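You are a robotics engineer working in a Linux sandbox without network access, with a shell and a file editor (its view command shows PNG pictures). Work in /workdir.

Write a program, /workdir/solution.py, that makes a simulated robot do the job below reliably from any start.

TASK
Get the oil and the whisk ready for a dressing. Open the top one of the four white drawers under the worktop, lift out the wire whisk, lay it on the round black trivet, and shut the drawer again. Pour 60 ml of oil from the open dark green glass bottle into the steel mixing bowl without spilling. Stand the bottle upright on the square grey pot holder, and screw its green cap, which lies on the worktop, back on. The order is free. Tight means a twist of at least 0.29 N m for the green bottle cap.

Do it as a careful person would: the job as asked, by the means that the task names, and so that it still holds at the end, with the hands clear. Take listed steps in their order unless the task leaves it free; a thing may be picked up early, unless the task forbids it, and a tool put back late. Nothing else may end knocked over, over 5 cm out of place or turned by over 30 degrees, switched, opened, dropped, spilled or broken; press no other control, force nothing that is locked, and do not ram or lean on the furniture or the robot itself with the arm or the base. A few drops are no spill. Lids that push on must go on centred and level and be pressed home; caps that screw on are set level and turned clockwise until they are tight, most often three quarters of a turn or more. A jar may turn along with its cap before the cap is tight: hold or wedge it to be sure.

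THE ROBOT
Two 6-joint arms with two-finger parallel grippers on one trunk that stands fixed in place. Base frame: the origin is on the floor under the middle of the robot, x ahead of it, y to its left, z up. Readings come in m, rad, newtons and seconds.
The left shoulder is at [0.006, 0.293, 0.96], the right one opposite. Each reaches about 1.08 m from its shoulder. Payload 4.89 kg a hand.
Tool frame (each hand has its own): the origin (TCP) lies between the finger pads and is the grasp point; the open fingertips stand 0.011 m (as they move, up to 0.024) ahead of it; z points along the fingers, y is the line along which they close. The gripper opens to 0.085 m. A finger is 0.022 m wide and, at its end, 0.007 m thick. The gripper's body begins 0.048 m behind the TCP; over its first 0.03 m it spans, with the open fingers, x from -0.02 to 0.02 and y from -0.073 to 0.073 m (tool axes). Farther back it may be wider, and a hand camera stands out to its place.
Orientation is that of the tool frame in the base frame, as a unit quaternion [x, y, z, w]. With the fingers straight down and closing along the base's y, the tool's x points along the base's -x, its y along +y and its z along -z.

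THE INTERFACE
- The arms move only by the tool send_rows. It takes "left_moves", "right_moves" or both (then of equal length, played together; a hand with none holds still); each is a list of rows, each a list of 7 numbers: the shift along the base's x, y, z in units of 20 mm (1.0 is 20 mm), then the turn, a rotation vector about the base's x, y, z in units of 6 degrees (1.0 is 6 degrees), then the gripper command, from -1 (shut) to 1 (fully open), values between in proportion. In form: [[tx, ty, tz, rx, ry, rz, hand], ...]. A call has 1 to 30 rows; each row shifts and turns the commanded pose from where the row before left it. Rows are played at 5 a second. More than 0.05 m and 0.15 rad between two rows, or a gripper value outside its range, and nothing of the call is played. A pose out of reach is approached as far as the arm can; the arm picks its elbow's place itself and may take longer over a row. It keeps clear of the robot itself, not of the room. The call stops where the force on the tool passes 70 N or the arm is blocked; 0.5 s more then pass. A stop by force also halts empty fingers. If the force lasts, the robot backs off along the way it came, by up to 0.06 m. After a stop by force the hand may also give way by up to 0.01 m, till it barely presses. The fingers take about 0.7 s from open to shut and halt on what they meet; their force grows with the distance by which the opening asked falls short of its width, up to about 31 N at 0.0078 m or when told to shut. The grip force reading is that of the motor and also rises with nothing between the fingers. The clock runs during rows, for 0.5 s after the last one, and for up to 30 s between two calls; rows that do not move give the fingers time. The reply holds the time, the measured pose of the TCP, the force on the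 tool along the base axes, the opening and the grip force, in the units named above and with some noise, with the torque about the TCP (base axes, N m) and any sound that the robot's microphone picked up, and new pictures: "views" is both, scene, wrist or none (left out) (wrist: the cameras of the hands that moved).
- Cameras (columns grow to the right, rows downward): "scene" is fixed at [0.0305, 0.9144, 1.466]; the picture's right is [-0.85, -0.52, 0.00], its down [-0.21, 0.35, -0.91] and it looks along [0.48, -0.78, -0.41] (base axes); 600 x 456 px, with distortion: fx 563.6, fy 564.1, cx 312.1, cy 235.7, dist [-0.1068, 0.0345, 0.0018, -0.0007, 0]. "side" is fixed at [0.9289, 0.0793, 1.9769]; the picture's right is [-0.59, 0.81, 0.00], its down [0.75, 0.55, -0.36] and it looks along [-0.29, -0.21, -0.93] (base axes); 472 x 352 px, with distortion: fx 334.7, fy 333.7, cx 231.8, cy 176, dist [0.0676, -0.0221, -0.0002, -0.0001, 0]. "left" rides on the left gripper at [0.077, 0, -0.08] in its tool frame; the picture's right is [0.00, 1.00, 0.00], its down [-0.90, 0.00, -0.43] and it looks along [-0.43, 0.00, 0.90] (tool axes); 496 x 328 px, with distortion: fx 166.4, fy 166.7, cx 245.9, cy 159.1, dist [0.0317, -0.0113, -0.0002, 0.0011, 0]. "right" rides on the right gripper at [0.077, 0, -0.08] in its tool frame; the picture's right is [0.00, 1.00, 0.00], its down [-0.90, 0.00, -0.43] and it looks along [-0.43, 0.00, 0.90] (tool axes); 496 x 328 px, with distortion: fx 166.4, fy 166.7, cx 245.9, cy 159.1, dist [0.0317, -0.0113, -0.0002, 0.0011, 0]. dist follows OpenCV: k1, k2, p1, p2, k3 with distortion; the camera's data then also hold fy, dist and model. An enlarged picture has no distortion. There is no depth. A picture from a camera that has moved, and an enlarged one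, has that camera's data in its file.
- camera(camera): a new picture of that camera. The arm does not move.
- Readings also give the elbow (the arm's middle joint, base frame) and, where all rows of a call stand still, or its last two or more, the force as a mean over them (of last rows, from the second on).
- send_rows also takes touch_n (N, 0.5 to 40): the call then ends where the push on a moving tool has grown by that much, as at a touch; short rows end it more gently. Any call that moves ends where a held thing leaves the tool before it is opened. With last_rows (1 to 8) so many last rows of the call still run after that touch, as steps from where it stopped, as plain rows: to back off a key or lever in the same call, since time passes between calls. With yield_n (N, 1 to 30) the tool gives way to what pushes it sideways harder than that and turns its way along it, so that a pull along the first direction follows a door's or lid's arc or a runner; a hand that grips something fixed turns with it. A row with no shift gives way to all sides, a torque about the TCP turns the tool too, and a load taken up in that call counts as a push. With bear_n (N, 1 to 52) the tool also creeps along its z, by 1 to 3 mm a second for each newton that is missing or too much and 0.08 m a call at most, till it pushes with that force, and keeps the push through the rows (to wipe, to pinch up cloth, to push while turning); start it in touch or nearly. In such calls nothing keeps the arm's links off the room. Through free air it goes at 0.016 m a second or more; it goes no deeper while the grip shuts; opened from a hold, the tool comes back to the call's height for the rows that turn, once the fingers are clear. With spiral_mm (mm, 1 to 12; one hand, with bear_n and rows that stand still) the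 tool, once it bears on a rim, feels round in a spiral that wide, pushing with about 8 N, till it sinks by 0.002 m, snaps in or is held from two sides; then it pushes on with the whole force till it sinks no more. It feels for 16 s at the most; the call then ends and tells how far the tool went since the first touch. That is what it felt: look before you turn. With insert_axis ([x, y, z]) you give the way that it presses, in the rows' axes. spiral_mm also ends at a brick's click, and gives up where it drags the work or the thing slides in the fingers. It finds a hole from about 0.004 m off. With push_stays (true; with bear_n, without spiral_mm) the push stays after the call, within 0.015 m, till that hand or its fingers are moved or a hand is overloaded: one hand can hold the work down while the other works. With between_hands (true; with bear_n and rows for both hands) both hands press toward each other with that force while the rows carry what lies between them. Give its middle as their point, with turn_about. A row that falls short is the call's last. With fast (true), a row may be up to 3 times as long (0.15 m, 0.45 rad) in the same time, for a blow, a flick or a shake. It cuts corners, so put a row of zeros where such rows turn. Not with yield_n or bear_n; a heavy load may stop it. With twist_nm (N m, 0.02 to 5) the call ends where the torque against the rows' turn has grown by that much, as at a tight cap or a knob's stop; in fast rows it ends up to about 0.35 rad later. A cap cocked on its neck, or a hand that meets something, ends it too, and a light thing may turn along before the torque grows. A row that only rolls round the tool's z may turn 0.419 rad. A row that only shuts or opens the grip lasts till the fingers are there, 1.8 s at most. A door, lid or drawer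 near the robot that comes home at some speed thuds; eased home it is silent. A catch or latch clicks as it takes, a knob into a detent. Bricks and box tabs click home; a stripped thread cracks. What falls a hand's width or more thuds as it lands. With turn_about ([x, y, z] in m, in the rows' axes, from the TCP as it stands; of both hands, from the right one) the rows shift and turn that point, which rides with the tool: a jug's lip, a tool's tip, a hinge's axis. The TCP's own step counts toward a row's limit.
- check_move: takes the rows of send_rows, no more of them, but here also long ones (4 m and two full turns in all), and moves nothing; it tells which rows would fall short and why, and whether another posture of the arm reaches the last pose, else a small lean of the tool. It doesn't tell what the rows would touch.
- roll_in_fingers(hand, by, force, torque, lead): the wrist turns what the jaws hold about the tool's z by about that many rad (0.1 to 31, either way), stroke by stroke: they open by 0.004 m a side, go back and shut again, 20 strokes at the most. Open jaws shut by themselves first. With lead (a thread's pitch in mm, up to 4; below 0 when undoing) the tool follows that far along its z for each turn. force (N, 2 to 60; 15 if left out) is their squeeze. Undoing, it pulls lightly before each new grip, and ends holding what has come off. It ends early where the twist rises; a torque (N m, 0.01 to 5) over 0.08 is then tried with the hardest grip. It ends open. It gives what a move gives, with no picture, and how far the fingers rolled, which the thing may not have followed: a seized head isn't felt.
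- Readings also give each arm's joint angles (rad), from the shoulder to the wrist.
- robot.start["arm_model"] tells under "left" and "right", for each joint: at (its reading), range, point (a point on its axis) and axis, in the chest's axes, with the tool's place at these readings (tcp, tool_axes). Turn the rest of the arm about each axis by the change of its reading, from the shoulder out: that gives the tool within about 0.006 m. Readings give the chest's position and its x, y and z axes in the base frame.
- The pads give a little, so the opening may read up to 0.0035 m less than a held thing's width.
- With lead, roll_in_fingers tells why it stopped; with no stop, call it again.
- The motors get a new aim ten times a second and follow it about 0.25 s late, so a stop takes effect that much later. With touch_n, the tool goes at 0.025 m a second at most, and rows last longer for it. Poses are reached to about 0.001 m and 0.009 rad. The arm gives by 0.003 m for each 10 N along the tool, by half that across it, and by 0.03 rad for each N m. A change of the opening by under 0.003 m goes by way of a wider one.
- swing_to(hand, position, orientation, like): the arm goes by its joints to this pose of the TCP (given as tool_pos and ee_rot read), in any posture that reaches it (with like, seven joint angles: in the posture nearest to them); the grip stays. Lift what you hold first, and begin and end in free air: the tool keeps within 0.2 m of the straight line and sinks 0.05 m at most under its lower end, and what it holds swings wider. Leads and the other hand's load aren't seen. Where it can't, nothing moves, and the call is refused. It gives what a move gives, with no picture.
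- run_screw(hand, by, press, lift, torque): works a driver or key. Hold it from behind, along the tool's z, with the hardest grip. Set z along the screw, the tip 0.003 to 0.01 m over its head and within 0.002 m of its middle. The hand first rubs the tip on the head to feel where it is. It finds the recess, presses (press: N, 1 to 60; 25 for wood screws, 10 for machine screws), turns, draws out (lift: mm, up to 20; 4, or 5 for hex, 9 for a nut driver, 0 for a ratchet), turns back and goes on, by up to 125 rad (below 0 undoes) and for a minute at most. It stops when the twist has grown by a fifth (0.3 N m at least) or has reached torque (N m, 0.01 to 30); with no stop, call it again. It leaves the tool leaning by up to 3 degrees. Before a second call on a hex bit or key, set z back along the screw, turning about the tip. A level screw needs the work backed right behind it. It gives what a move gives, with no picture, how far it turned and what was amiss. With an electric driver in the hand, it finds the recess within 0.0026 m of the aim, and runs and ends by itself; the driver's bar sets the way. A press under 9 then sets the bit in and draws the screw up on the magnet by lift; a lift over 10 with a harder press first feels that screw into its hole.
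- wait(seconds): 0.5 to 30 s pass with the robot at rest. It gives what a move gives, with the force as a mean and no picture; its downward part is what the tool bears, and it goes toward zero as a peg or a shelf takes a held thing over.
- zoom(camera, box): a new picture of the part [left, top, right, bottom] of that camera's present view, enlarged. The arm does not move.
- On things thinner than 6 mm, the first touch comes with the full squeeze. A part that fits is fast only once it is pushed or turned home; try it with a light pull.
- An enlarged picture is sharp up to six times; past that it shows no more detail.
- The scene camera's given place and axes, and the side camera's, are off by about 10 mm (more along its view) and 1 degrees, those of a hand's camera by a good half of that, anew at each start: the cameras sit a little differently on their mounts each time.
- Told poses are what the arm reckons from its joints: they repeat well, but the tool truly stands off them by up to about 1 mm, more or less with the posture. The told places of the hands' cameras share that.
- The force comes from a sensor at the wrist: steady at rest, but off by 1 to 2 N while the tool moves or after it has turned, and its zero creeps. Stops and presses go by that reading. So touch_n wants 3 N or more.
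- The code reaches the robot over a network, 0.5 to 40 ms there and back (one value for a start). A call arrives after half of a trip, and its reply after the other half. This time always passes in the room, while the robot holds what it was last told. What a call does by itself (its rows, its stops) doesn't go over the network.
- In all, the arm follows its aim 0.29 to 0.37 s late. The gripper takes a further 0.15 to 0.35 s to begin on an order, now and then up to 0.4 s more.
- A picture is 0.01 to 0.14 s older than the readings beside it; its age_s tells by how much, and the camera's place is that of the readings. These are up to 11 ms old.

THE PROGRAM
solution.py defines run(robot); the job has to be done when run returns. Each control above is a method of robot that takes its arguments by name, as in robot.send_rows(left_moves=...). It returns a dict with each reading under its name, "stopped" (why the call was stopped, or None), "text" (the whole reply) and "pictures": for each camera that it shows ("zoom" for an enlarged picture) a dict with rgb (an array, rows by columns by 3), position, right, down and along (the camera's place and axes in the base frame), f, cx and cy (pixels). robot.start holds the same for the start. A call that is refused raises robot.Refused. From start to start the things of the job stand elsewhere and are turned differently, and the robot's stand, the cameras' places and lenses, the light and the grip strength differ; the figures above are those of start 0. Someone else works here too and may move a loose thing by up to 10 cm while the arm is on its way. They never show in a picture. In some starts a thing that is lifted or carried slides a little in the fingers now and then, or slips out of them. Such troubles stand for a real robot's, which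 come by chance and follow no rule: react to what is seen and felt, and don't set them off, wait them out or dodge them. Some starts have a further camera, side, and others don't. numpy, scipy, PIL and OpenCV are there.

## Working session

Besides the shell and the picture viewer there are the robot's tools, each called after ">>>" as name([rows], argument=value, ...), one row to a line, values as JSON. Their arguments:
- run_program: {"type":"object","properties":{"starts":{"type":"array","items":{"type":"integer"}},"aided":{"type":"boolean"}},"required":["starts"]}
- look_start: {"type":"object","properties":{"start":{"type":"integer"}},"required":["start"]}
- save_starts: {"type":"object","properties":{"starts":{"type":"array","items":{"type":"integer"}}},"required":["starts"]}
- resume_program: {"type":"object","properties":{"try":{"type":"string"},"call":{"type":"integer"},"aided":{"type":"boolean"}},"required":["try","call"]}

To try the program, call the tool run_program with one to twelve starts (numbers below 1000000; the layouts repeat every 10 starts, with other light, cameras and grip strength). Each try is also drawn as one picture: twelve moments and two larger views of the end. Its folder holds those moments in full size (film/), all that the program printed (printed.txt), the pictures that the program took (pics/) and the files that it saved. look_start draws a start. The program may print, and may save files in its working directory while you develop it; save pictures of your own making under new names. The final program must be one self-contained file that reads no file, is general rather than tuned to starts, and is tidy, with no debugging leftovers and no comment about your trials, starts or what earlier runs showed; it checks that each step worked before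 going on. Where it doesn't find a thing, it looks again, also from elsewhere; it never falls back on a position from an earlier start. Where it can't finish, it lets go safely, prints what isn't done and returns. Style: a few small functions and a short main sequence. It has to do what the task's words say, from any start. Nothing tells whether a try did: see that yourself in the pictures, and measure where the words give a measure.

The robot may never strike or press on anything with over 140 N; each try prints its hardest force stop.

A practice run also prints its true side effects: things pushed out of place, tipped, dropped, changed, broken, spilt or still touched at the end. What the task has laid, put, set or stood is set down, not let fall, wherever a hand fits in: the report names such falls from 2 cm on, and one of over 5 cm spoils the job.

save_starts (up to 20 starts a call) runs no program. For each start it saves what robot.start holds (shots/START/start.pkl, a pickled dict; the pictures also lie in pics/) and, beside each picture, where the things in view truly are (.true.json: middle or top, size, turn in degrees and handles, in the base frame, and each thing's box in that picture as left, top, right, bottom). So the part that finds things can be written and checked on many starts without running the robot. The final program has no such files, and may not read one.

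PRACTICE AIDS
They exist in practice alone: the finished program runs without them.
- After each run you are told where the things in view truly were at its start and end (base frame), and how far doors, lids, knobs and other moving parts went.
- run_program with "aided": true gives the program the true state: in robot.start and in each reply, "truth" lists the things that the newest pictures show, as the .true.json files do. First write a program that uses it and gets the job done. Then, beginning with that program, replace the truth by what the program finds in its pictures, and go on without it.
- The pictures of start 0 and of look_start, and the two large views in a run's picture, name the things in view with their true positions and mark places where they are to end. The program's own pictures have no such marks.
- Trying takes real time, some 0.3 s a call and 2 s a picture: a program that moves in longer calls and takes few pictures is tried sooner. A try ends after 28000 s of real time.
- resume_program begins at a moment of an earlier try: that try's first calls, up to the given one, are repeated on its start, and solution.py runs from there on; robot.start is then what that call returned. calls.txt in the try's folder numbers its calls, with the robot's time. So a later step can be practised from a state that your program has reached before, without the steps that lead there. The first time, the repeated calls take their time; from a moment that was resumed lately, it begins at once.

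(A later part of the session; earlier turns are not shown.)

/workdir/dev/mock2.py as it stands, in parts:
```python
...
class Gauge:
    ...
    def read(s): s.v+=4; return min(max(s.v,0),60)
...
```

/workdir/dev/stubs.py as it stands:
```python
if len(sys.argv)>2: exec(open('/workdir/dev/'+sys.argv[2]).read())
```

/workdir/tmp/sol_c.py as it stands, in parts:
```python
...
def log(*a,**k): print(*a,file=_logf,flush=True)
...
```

>>> run_program(starts=[120,121,122,123,124,125,126,127,128,129])

```text
start 120: the program ran to its end; ended at 344 s after 264 calls; force stops 0; side effects: none; picture: runs/023_start120/film.png
truly, at the start (base frame, m): top worktop drawer middle [0.828, -0.329, 0.746], slid to 0.0 (shut 0.0, open 0.475); trivet middle [0.66, -0.381, 0.879], turned -46.0 degrees; olive oil bottle middle [0.932, 0.04, 1.016], turned 148.0 degrees; steel mixing bowl middle [1.065, -0.307, 0.922], turned -49.0 degrees; pot holder middle [0.814, -0.15, 0.876], turned -142.0 degrees
truly, at the end (base frame, m): top worktop drawer middle [0.828, -0.329, 0.746], slid to 0.0 (shut 0.0, open 0.475); whisk middle [0.645, -0.383, 0.913], turned 180.0 degrees; trivet middle [0.66, -0.381, 0.879], turned -46.0 degrees; olive oil bottle middle [0.815, -0.134, 1.026], turned 90.0 degrees; steel mixing bowl middle [1.065, -0.307, 0.922], turned -49.0 degrees; pot holder middle [0.813, -0.151, 0.876], turned -142.0 degrees
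truly, parts that move: top worktop drawer slides from 0 (shut) to 475 (open) mm: 0 at the start, 0 to 420.3 on the way, 0 at the end; second worktop drawer slides from 0 (shut) to 475 (open) mm: 0 at the start, 0 to 0 on the way, 0 at the end; third worktop drawer slides from 0 (shut) to 475 (open) mm: 0 at the start, 0 to 0 on the way, 0 at the end; oven temperature dial turns from 0 (shut) to 280 (open) degrees: 0 at the start, 0 to 0 on the way, 0 at the end; oven timer dial turns from 0 (shut) to 300 (open) degrees: 0 at the start, 0 to 0 on the way, 0 at the end
Done.

start 121: the program ran to its end; ended at 328 s after 261 calls; force stops 0; side effects: none; picture: runs/023_start121/film.png
truly, at the start (base frame, m): top worktop drawer middle [0.965, 0.192, 0.746], slid to 0.0 (shut 0.0, open 0.475); trivet middle [0.96, 0.023, 0.879], turned 140.0 degrees; olive oil bottle middle [0.68, 0.435, 1.016], turned 96.0 degrees; steel mixing bowl middle [0.901, 0.386, 0.922], turned 136.0 degrees; pot holder middle [0.777, 0.15, 0.876], turned -44.0 degrees
truly, at the end (base frame, m): top worktop drawer middle [0.965, 0.192, 0.746], slid to -0.0 (shut 0.0, open 0.475); whisk middle [0.972, 0.021, 0.913], turned -11.0 degrees; trivet middle [0.96, 0.023, 0.879], turned 140.0 degrees; olive oil bottle middle [0.764, 0.142, 1.026], turned 100.0 degrees; steel mixing bowl middle [0.901, 0.386, 0.922], turned 136.0 degrees; pot holder middle [0.777, 0.151, 0.876], turned -44.0 degrees; green bottle cap middle [0.761, 0.143, 1.165], turned 56.0 degrees
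truly, parts that move: top worktop drawer slides from 0 (shut) to 475 (open) mm: 0 at the start, 0 to 459.3 on the way, -0 at the end; second worktop drawer slides from 0 (shut) to 475 (open) mm: 0 at the start, 0 to 0 on the way, 0 at the end; oven temperature dial turns from 0 (shut) to 280 (open) degrees: 0 at the start, 0 to 0 on the way, 0 at the end; third worktop drawer slides from 0 (shut) to 475 (open) mm: 0 at the start, 0 to 0 on the way, 0 at the end; oven timer dial turns from 0 (shut) to 300 (open) degrees: 0 at the start, 0 to 0 on the way, 0 at the end
Done.

start 122: the program ran to its end; ended at 384 s after 288 calls; force stops 0; side effects: none; picture: runs/023_start122/film.png
truly, at the start (base frame, m): top worktop drawer middle [0.918, -0.247, 0.746], slid to 0.0 (shut 0.0, open 0.475); trivet middle [0.799, -0.339, 0.879], turned 3.0 degrees; olive oil bottle middle [0.881, 0.206, 1.016], turned 70.0 degrees; steel mixing bowl middle [1.02, -0.05, 0.922], turned -90.0 degrees; pot holder middle [0.8, -0.13, 0.876], turned -90.0 degrees
truly, at the end (base frame, m): top worktop drawer middle [0.918, -0.247, 0.746], slid to 0.0 (shut 0.0, open 0.475); whisk middle [0.811, -0.348, 0.913], turned -40.0 degrees; trivet middle [0.799, -0.339, 0.879], turned 3.0 degrees; olive oil bottle middle [0.788, -0.127, 1.026], turned 1.0 degrees; steel mixing bowl middle [1.02, -0.05, 0.922], turned -90.0 degrees; pot holder middle [0.801, -0.129, 0.876], turned -90.0 degrees; green bottle cap middle [0.786, -0.125, 1.165], turned 100.0 degrees
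truly, parts that move: top worktop drawer slides from 0 (shut) to 475 (open) mm: 0 at the start, 0 to 464.2 on the way, 0 at the end; second worktop drawer slides from 0 (shut) to 475 (open) mm: 0 at the start, 0 to 0 on the way, 0 at the end; oven temperature dial turns from 0 (shut) to 280 (open) degrees: 0 at the start, 0 to 0 on the way, 0 at the end; third worktop drawer slides from 0 (shut) to 475 (open) mm: 0 at the start, 0 to 0 on the way, 0 at the end; oven timer dial turns from 0 (shut) to 300 (open) degrees: 0 at the start, 0 to 0 on the way, 0 at the end
Done.

start 123: the program ran to its end; ended at 352 s after 273 calls; force stops 0; side effects: none; picture: runs/023_start123/film.png
truly, at the start (base frame, m): top worktop drawer middle [0.93, 0.156, 0.746], slid to 0.0 (shut 0.0, open 0.475); trivet middle [0.927, -0.042, 0.879], turned 50.0 degrees; olive oil bottle middle [0.478, 0.332, 1.016], turned -53.0 degrees; steel mixing bowl middle [0.969, 0.4, 0.922], turned -46.0 degrees; pot holder middle [0.734, 0.12, 0.876], turned 45.0 degrees
truly, at the end (base frame, m): top worktop drawer middle [0.93, 0.156, 0.746], slid to 0.0 (shut 0.0, open 0.475); whisk middle [0.948, -0.042, 0.913], turned -1.0 degrees; trivet middle [0.927, -0.042, 0.879], turned 50.0 degrees; olive oil bottle middle [0.74, 0.106, 1.026], turned -33.0 degrees; steel mixing bowl middle [0.969, 0.4, 0.922], turned -46.0 degrees; pot holder middle [0.734, 0.121, 0.876], turned 45.0 degrees; green bottle cap middle [0.74, 0.103, 1.165], turned 74.0 degrees
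truly, parts that move: top worktop drawer slides from 0 (shut) to 475 (open) mm: 0 at the start, 0 to 460.9 on the way, 0 at the end; second worktop drawer slides from 0 (shut) to 475 (open) mm: 0 at the start, 0 to 0 on the way, 0 at the end; oven temperature dial turns from 0 (shut) to 280 (open) degrees: 0 at the start, 0 to 0 on the way, 0 at the end; third worktop drawer slides from 0 (shut) to 475 (open) mm: 0 at the start, 0 to 0 on the way, 0 at the end; oven timer dial turns from 0 (shut) to 300 (open) degrees: 0 at the start, 0 to 0 on the way, 0 at the end; kitchen scale tare button slides from 0 (shut) to 2 (open) mm: -0 at the start, -0 to -0 on the way, -0 at the end
Done.

start 124: the program ran to its end; ended at 359 s after 270 calls; force stops 0; side effects: none; picture: runs/023_start124/film.png
truly, at the start (base frame, m): top worktop drawer middle [0.895, 0.262, 0.746], slid to 0.0 (shut 0.0, open 0.475); trivet middle [0.874, 0.078, 0.879], turned -46.0 degrees; olive oil bottle middle [0.503, 0.556, 1.016], turned 28.0 degrees; steel mixing bowl middle [0.87, 0.52, 0.922], turned 45.0 degrees; pot holder middle [0.728, 0.261, 0.876], turned -45.0 degrees
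truly, at the end (base frame, m): top worktop drawer middle [0.895, 0.262, 0.746], slid to 0.0 (shut 0.0, open 0.475); whisk middle [0.892, 0.072, 0.913], turned -21.0 degrees; trivet middle [0.874, 0.078, 0.879], turned -46.0 degrees; olive oil bottle middle [0.718, 0.255, 1.026], turned -8.0 degrees; steel mixing bowl middle [0.87, 0.52, 0.922], turned 45.0 degrees; pot holder middle [0.73, 0.261, 0.876], turned -45.0 degrees; green bottle cap middle [0.715, 0.256, 1.165], turned 43.0 degrees
truly, parts that move: top worktop drawer slides from 0 (shut) to 475 (open) mm: 0 at the start, 0 to 457.8 on the way, 0 at the end; second worktop drawer slides from 0 (shut) to 475 (open) mm: 0 at the start, 0 to 0 on the way, 0 at the end; oven temperature dial turns from 0 (shut) to 280 (open) degrees: 0 at the start, 0 to 0 on the way, 0 at the end; third worktop drawer slides from 0 (shut) to 475 (open) mm: 0 at the start, 0 to 0 on the way, 0 at the end; oven timer dial turns from 0 (shut) to 300 (open) degrees: 0 at the start, 0 to 0 on the way, 0 at the end; kitchen scale tare button slides from 0 (shut) to 2 (open) mm: -0 at the start, -0 to -0 on the way, -0 at the end
Done.

start 125: the program ran to its end; ended at 327 s after 263 calls; force stops 0; side effects: none; picture: runs/023_start125/film.png
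truly, at the start (base frame, m): top worktop drawer middle [0.895, 0.192, 0.746], slid to 0.0 (shut 0.0, open 0.475); trivet middle [0.928, -0.021, 0.879], turned -50.0 degrees; olive oil bottle middle [0.489, 0.374, 1.016], turned 16.0 degrees; steel mixing bowl middle [0.876, 0.412, 0.922], turned -25.0 degrees; pot holder middle [0.741, 0.129, 0.876], turned 159.0 degrees
truly, at the end (base frame, m): top worktop drawer middle [0.895, 0.192, 0.746], slid to 0.0 (shut 0.0, open 0.475); whisk middle [0.948, -0.013, 0.913], turned 19.0 degrees; trivet middle [0.928, -0.021, 0.879], turned -50.0 degrees; olive oil bottle middle [0.748, 0.139, 1.026], turned 10.0 degrees; steel mixing bowl middle [0.876, 0.412, 0.922], turned -25.0 degrees; pot holder middle [0.74, 0.129, 0.876], turned 159.0 degrees; green bottle cap middle [0.75, 0.14, 1.165], turned -78.0 degrees
truly, parts that move: top worktop drawer slides from 0 (shut) to 475 (open) mm: 0 at the start, 0 to 458 on the way, 0 at the end; second worktop drawer slides from 0 (shut) to 475 (open) mm: 0 at the start, 0 to 0 on the way, 0 at the end; oven temperature dial turns from 0 (shut) to 280 (open) degrees: 0 at the start, 0 to 0 on the way, 0 at the end; oven timer dial turns from 0 (shut) to 300 (open) degrees: 0 at the start, 0 to 0 on the way, 0 at the end; third worktop drawer slides from 0 (shut) to 475 (open) mm: 0 at the start, 0 to 0 on the way, 0 at the end
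Done.

start 126: the program ran to its end; ended at 348 s after 268 calls; force stops 0; side effects: none; picture: runs/023_start126/film.png
truly, at the start (base frame, m): top worktop drawer middle [0.93, 0.156, 0.746], slid to 0.0 (shut 0.0, open 0.475); trivet middle [0.972, -0.064, 0.879], turned -49.0 degrees; olive oil bottle middle [0.491, 0.42, 1.016], turned 1.0 degrees; steel mixing bowl middle [0.974, 0.441, 0.922], turned -126.0 degrees; pot holder middle [0.789, 0.093, 0.876], turned 125.0 degrees; green bottle cap middle [0.629, 0.219, 0.881], turned -45.0 degrees
truly, at the end (base frame, m): top worktop drawer middle [0.93, 0.156, 0.746], slid to 0.0 (shut 0.0, open 0.475); whisk middle [0.995, -0.057, 0.913], turned 20.0 degrees; trivet middle [0.972, -0.064, 0.879], turned -49.0 degrees; olive oil bottle middle [0.8, 0.098, 1.026], turned 0.0 degrees; steel mixing bowl middle [0.974, 0.441, 0.922], turned -126.0 degrees; pot holder middle [0.787, 0.093, 0.876], turned 125.0 degrees
truly, parts that move: top worktop drawer slides from 0 (shut) to 475 (open) mm: 0 at the start, 0 to 457.4 on the way, 0 at the end; second worktop drawer slides from 0 (shut) to 475 (open) mm: 0 at the start, 0 to 0 on the way, 0 at the end; oven temperature dial turns from 0 (shut) to 280 (open) degrees: 0 at the start, 0 to 0 on the way, 0 at the end; third worktop drawer slides from 0 (shut) to 475 (open) mm: 0 at the start, 0 to 0 on the way, 0 at the end; oven timer dial turns from 0 (shut) to 300 (open) degrees: 0 at the start, 0 to 0 on the way, 0 at the end; kitchen scale tare button slides from 0 (shut) to 2 (open) mm: -0 at the start, -0 to -0 on the way, -0 at the end
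Done.

start 127: the program ran to its end; ended at 353 s after 273 calls; force stops 0; side effects: none; picture: runs/023_start127/film.png
truly, at the start (base frame, m): top worktop drawer middle [0.965, 0.262, 0.746], slid to 0.0 (shut 0.0, open 0.475); trivet middle [0.989, 0.03, 0.879], turned -130.0 degrees; olive oil bottle middle [0.725, 0.399, 1.016], turned 171.0 degrees; steel mixing bowl middle [0.898, 0.474, 0.922], turned -45.0 degrees; pot holder middle [0.842, 0.194, 0.876], turned -23.0 degrees
truly, at the end (base frame, m): top worktop drawer middle [0.965, 0.262, 0.746], slid to 0.0 (shut 0.0, open 0.475); whisk middle [0.995, 0.03, 0.913], turned 20.0 degrees; trivet middle [0.989, 0.03, 0.879], turned -130.0 degrees; olive oil bottle middle [0.834, 0.183, 1.026], turned 178.0 degrees; steel mixing bowl middle [0.898, 0.474, 0.922], turned -45.0 degrees; pot holder middle [0.842, 0.195, 0.876], turned -23.0 degrees
truly, parts that move: top worktop drawer slides from 0 (shut) to 475 (open) mm: 0 at the start, 0 to 456.2 on the way, 0 at the end; second worktop drawer slides from 0 (shut) to 475 (open) mm: 0 at the start, 0 to 0 on the way, 0 at the end; oven temperature dial turns from 0 (shut) to 280 (open) degrees: 0 at the start, 0 to 0 on the way, 0 at the end; third worktop drawer slides from 0 (shut) to 475 (open) mm: 0 at the start, 0 to 0 on the way, 0 at the end; oven timer dial turns from 0 (shut) to 300 (open) degrees: 0 at the start, 0 to 0 on the way, 0 at the end; kitchen scale tare button slides from 0 (shut) to 2 (open) mm: -0 at the start, -0 to -0 on the way, -0 at the end
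Done.

start 128: the program ran to its end; ended at 411 s after 319 calls; force stops 0; side effects: none; picture: runs/023_start128/film.png
truly, at the start (base frame, m): top worktop drawer middle [0.758, -0.258, 0.746], slid to 0.0 (shut 0.0, open 0.475); trivet middle [0.579, -0.231, 0.879], turned 162.0 degrees; olive oil bottle middle [0.957, 0.04, 1.016], turned 70.0 degrees; steel mixing bowl middle [0.969, -0.24, 0.922], turned 122.0 degrees; pot holder middle [0.756, -0.092, 0.876], turned -135.0 degrees
truly, at the end (base frame, m): top worktop drawer middle [0.758, -0.258, 0.746], slid to 0.0 (shut 0.0, open 0.475); whisk middle [0.579, -0.244, 0.913], turned -98.0 degrees; trivet middle [0.579, -0.231, 0.879], turned 162.0 degrees; olive oil bottle middle [0.749, -0.081, 1.026], turned -4.0 degrees; steel mixing bowl middle [0.969, -0.24, 0.922], turned 122.0 degrees; pot holder middle [0.756, -0.093, 0.876], turned -135.0 degrees; green bottle cap middle [0.749, -0.078, 1.165], turned 25.0 degrees
truly, parts that move: top worktop drawer slides from 0 (shut) to 475 (open) mm: 0 at the start, 0 to 338.2 on the way, 0 at the end; second worktop drawer slides from 0 (shut) to 475 (open) mm: 0 at the start, 0 to 0 on the way, 0 at the end; oven temperature dial turns from 0 (shut) to 280 (open) degrees: 0 at the start, 0 to 0 on the way, 0 at the end; third worktop drawer slides from 0 (shut) to 475 (open) mm: 0 at the start, 0 to 0 on the way, 0 at the end; oven timer dial turns from 0 (shut) to 300 (open) degrees: 0 at the start, 0 to 0 on the way, 0 at the end; kitchen scale tare button slides from 0 (shut) to 2 (open) mm: -0 at the start, -0 to -0 on the way, -0 at the end
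Done.

start 129: the program ran to its end; ended at 384 s after 295 calls; force stops 0; side effects: none; picture: runs/023_start129/film.png
truly, at the start (base frame, m): top worktop drawer middle [0.824, 0.404, 0.746], slid to 0.0 (shut 0.0, open 0.475); trivet middle [0.853, 0.168, 0.879], turned 60.0 degrees; olive oil bottle middle [0.478, 0.695, 1.016], turned -110.0 degrees; steel mixing bowl middle [0.868, 0.702, 0.922], turned -141.0 degrees; pot holder middle [0.641, 0.409, 0.876], turned -43.0 degrees; green bottle cap middle [0.523, 0.467, 0.881], turned -45.0 degrees
truly, at the end (base frame, m): top worktop drawer middle [0.824, 0.404, 0.746], slid to 0.0 (shut 0.0, open 0.475); whisk middle [0.849, 0.179, 0.913], turned 109.0 degrees; trivet middle [0.853, 0.168, 0.879], turned 60.0 degrees; olive oil bottle middle [0.634, 0.399, 1.026], turned 179.0 degrees; steel mixing bowl middle [0.868, 0.702, 0.922], turned -141.0 degrees; pot holder middle [0.644, 0.41, 0.876], turned -43.0 degrees; green bottle cap middle [0.631, 0.399, 1.165], turned 42.0 degrees
truly, parts that move: top worktop drawer slides from 0 (shut) to 475 (open) mm: 0 at the start, 0 to 431 on the way, 0 at the end; second worktop drawer slides from 0 (shut) to 475 (open) mm: 0 at the start, 0 to 0 on the way, 0 at the end; oven temperature dial turns from 0 (shut) to 280 (open) degrees: 0 at the start, 0 to 0 on the way, 0 at the end; third worktop drawer slides from 0 (shut) to 475 (open) mm: 0 at the start, 0 to 0 on the way, 0 at the end; oven timer dial turns from 0 (shut) to 300 (open) degrees: 0 at the start, 0 to 0 on the way, 0 at the end; kitchen scale tare button slides from 0 (shut) to 2 (open) mm: -0 at the start, -0 to -0 on the way, -0 at the end; dial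 turns from 0 (shut) to 355 (open) degrees: 0 at the start, 0 to 0 on the way, 0 at the end
Done.
```

```bash
cd /workdir/dev; cat pl lg; for s in 120 121 122 123 124 125 126 127 128 129; do echo "== $s: $(grep -c TROUBLE ../runs/023_start$s/log.txt) $(grep '^oil' ../runs/023_start$s/log.txt | tail -1) | $(grep '^stroke' ../runs/023_start$s/log.txt | tail -2 | awk '{printf "%.2f %.2f %s; ", $2,$3,$4}')"; done; ls ../runs/023_start120 | head -30; cat ../runs/023_start120/printed.txt
```

```text
#!/usr/bin/env python3
import sys
for run in sys.argv[1:]:
    out=[];t0=None
    for l in open(f'/workdir/runs/{run}/log.txt'):
        w=l.split()
        if not w: continue
        if w[0]=='zero': out.append(f'n{w[1]} c{float(w[2]):.2f}')
        if w[0]=='oil':
            if float(w[3])>0 and t0 is None: t0=float(w[1])
            if t0: out.append(f'|{float(w[1])-t0:.0f}s {w[2]}mm {float(w[3]):.0f}')
        if w[0]=='tilt' and t0: out.append(f'@{float(w[1]):.1f}')
    print(run,' '.join(out))
#!/bin/bash
# lg run from to
grep -v "zoom\|camera" /workdir/runs/$1/log.txt | sed "s/'size': [^]]*], //g; s/'name': //g; s/'//g; s/, / /g" | awk -v a=${2:-0} -v b=${3:-9999} '/^#/{n=substr($1,2)+0} n>=a&&n<=b' | cut -c1-${4:-220}
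== 120: 0 oil 182.1 6.4 61.4 0.013 0.15 | 0.11 6.36 True; 0.07 6.43 True; 
== 121: 0 oil 185.2 5.8 55.7 0.005 0.18 | 1.55 4.68 True; 0.04 4.73 True; 
== 122: 0 oil 242.5 6.3 60.5 0.013 0.15 | 0.40 4.59 True; 0.03 4.64 True; 
== 123: 0 oil 193.0 6.6 63.4 0.005 0.22 | 0.04 6.31 True; 0.02 6.36 True; 
== 124: 0 oil 194.4 5.9 56.6 0.004 0.22 | 0.05 6.30 True; 0.03 6.35 True; 
== 125: 0 oil 181.1 6.3 60.5 0.005 0.21 | 0.64 4.82 True; 0.02 4.87 True; 
== 126: 0 oil 193.2 6.2 59.5 0.01 0.2 | 0.40 4.58 True; 0.05 4.63 True; 
== 127: 0 oil 202.4 6.6 63.4 0.008 0.22 | 0.05 4.74 True; 0.03 4.79 True; 
== 128: 0 oil 263.6 6.0 57.6 0.008 0.27 | 0.03 4.74 True; 0.03 4.79 True; 
== 129: 0 oil 213.7 6.4 61.4 0.004 0.18 | 0.15 6.42 True; 0.07 6.48 True; 
call003.pkl
call004.pkl
call005.pkl
call008.pkl
call009.pkl
call010.pkl
call011.pkl
call012.pkl
call013.pkl
call016.pkl
call017.pkl
call018.pkl
call019.pkl
call020.pkl
call021.pkl
call022.pkl
call023.pkl
call024.pkl
call025.pkl
call026.pkl
call027.pkl
call028.pkl
call029.pkl
call030.pkl
call031.pkl
call032.pkl
call033.pkl
call034.pkl
call035.pkl
call036.pkl
Done.
```

View /workdir/runs/023_start120/film.png

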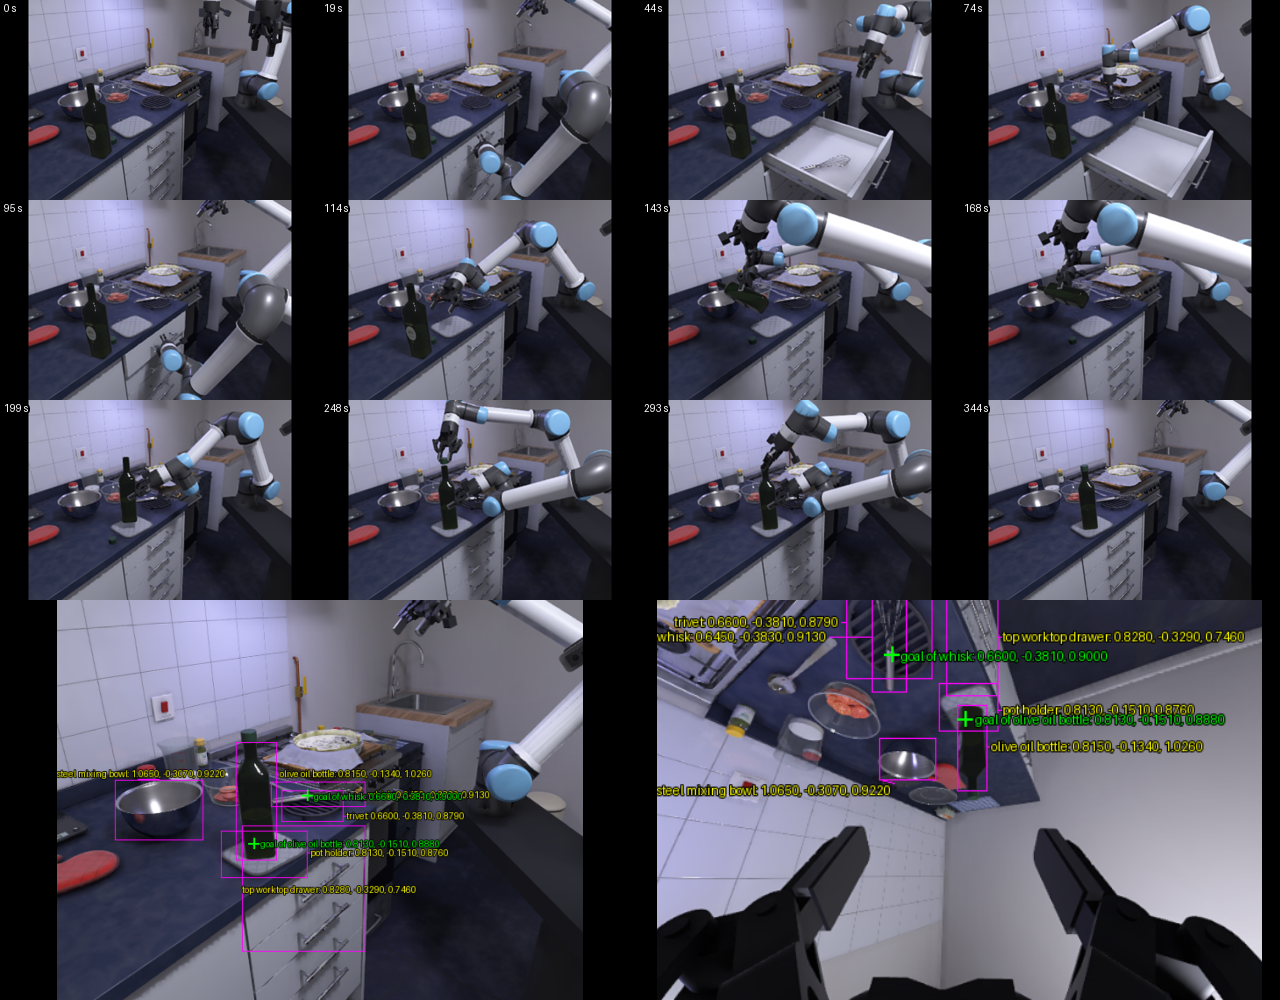

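```bash
cd /workdir/dev; mkdir -p final; cat > strip.py <<'EOF'
import re, ast
parts = open('parts.txt').read().split() + ['main0']
out = []
for p in parts:
    out.append(f'#@@ {p}\n')
    for l in open(p + '.py'):
        s = l.strip()
        if s.startswith('log(') or 'log("plan watch"' in s: continue
        out.append(l)
src = ''.join(out)
ast.parse(src)
open('final/raw.py', 'w').write(src)
EOF
python3 strip.py; grep -n "\blog(\|truth" final/raw.py | grep -v np.log; wc final/raw.py; for n in 100 110 120 130 140; do echo $n $(awk -v n=$n 'length>n' final/raw.py | wc -l); done
python3 - <<'EOF'
import ast,re,collections
src=open('/workdir/dev/final/raw.py').read()
t=ast.parse(src)
names=collections.Counter(re.findall(r'[A-Za-z_]\w*',src))
defs=[]
for n in ast.walk(t):
    if isinstance(n,(ast.FunctionDef,ast.ClassDef)): defs.append(n.name)
    if isinstance(n,ast.Name) and isinstance(n.ctx,ast.Store): defs.append(n.id)
    if isinstance(n,ast.Attribute) and isinstance(n.ctx,ast.Store): defs.append(n.attr)
    if isinstance(n,ast.alias): defs.append(n.asname or n.name)
    if isinstance(n,ast.arg): defs.append(n.arg)
print([d for d in set(defs) if names[d]<2])
# unused locals/args per function
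for f in ast.walk(t):
    if isinstance(f,ast.FunctionDef):
        st={n.id for n in ast.walk(f) if isinstance(n,ast.Name) and isinstance(n.ctx,ast.Store)}|{a.arg for a in ast.walk(f) if isinstance(a,ast.arg)}
        ld={n.id for n in ast.walk(f) if isinstance(n,ast.Name) and isinstance(n.ctx,ast.Load)}
        u=st-ld-{'_'}
        if u: print(f.name,u)
print(sum(isinstance(f,ast.FunctionDef) for f in ast.walk(t)))
EOF
cat mocks; cat mock2.py | head -80
```

```text
 1484  9726 76101 final/raw.py
100 220
110 167
120 102
130 67
140 36
['run']
158
#!/bin/bash
cd /workdir/dev; export OMP_NUM_THREADS=1; seq $1 $2 | xargs -P2 -I{} sh -c 'python3 mock2.py {} 2>&1 | grep -v "^ *[~^]*$" | uniq | tail -8 | cut -c1-200 | tr "\n" "|" | sed "s/$/\n/"'
"""kinematic run of solution.py with perception stubbed"""
import sys,os,time,numpy as np
from mock import *
os.makedirs(f'/workdir/tmp/m{sys.argv[1]}',exist_ok=True); os.chdir(f'/workdir/tmp/m{sys.argv[1]}')
S={}; exec(compile(open('/workdir/solution.py').read(),'/workdir/solution.py','exec'),S)
NAMES={'bottle':'olive oil bottle','cap':'green bottle cap','bowl':'steel mixing bowl','pot holder':'pot holder','trivet':'trivet'}
i=int(sys.argv[1]); S['MOCK']=True
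class M(Mock):
    def send_rows(self,**a):
        if 'twist_nm' in a and getattr(self,'tw',0)>12: a={k:v[:2] if 'moves' in k else v for k,v in a.items()}
        r=Mock.send_rows(self,**a); self.tw=getattr(self,'tw',0)+('twist_nm' in a); r['stopped']='as was asked' if a.get('touch_n',10)!=10 or 'twist_nm' in a and self.tw>13 else None
        for h in ('left','right'):
            if h+'_moves' in a:
                g=(a[h+'_moves'][-1][6]+1)/2*.085
                if g>0: self.s[h+'_width']=g
                r[h+'_width']=self.s[h+'_width']
        return r
R=M(S,i%10)
import lib
T=lib.TR(lib.calls(f'005_start{10+i%10}')); out=T['top worktop drawer']['now']; F=lib.true_front(R.T); F5=lib.true_front(T)
W0=F@S['pose']([out,0,0])@np.linalg.inv(F5)@lib.true_pose(T['whisk'])
rng=np.random.default_rng(i)
if i>=3000:
    dx,dy=rng.choice([-.05,0,0,.05]),rng.choice([-.1,-.05,.05,.1]); sh=-F[:3,:2]@[dx,dy]; F=S['moved'](F,sh); W0=S['moved'](W0,sh); print('stand',np.linalg.inv(F)[:2,3].round(2))
    for n in NAMES.values(): R.T[n]['centre']=np.array(R.T[n]['centre'])+sh
    R.T[NAMES['bottle']]['yaw']=rng.uniform(0,360)
elif i>=1000:
    rad={'bottle':.05,'cap':.02,'bowl':.11,'pot holder':.1,'trivet':.095}
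    box={'bottle':(.05,.23,.26,.52),'cap':(.078,.078,.257,.257),'bowl':(.33,.5,.12,.21),'pot holder':(.08,.14,.03,.14),'trivet':(.1,.17,-.2,-.08)}
    while True:
        X={n:np.array([rng.uniform(*b[:2]),rng.uniform(*b[2:])]) for n,b in box.items()}
        if all(np.linalg.norm(X[a]-X[b])>rad[a]+rad[b] for a in X for b in X if a<b): break
    for n in X: R.T[NAMES[n]]=dict(centre=S['placed'](F,[*X[n],0]),yaw=rng.uniform(0,360) if n=='bottle' else R.T[NAMES[n]]['yaw'],foot_top_z=[.87])
    while True:
        W=S['standing'](rng.uniform(.1,.4),rng.uniform(-.13,.13),rng.uniform(0,7),W0[2,3]); p=S['placed'](W,S['WHISK_BALLS'][:,:3]); r=S['WHISK_BALLS'][:,3]
        if (p[:,0]-r).min()>.065 and (p[:,0]+r).max()<.54 and (np.abs(p[:,1])+r).max()<.205: break
    W0=F@W; S['log']('plan layout',*[n[:3]+str(X[n].round(2)) for n in X],W[:2,3].round(2),round(np.degrees(S['yaw_of'](W))))
def locate(cell,thing,scouts,trust=0):
    P=cell.places.get(thing)
    if P is None:
        P=lib.true_pose(R.T[NAMES[thing.name]])
        if (10<=i<1000 or 2000<=i<3000) and thing.name==list(NAMES)[(i//10-1)%5]:
            rad={'bottle':.045,'cap':.017,'bowl':.11,'pot holder':.09,'trivet':.09}
            for _ in range(1000):
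                Q=S['moved'](P,S['heading'](rng.uniform(0,7))*rng.uniform(.05,.1)); a,u=(np.linalg.inv(F)@Q)[:2,3]
                if a>.0135+rad[thing.name] and u>-.26+rad[thing.name] and all(np.linalg.norm(Q[:2,3]-R.T[NAMES[n]]['centre'][:2])>rad[n]+rad[thing.name] for n in rad if n!=thing.name): P=Q; print('moved',thing.name,round(a,2),round(u,2)); break
    cell.put(thing,P); return True
S['Cell'].seek=locate
S['Arm'].look=lambda *a,**k:None
S['right_cap']=lambda cell:cell.locate(S['CAP'])
S['check_hold']=lambda *a:None
S['whisk_on_trivet']=lambda *a:True
S['see_cap_and_mouth']=lambda cell,arm:((arm.pose@np.linalg.inv(arm.hold))[:3,3],0,cell.places[S['BOTTLE']][:3,3]+[0,0,.292])
class Gauge:
    def __init__(s,*a): s.v=-70
    def read(s): s.v+=4; return min(max(s.v,0),60)
S['Gauge']=Gauge
S['find_whisk']=lambda *a:None
def calibrate(arm): arm.go(S['mirrored'](arm.hand, S['tool_pose']([0.42, -0.3, 1.38], .3,.87)))
S['calibrate']=calibrate; S['find_counter']=lambda c:F
seize=S['Arm'].seize
def sz(self,name,way_in,widths,*a):
    g=self.grip
    def grip(o): R.s[self.hand+'_width']=np.mean(widths); return g(o)
    self.grip=grip
    try: seize(self,name,way_in,widths,*a)
    finally: del self.grip
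S['Arm'].seize=sz
init=S['Cell'].__init__
def ini(self,r): init(self,r); S['CELL']=self
S['Cell'].__init__=ini
S['find_whisk']=lambda v,F_,floor: (.8,S['moved'](W0,-S['CELL'].drawn*F[:3,0])) if floor[0,0,2]<.8 else (0,None)
exec(open('/workdir/dev/stubs.py').read()) if os.path.exists('/workdir/dev/stubs.py') else None
t=time.time(); S['run'](R); print(i,'sim',round(R.s['time_s']),'cpu',round(time.time()-t))
```

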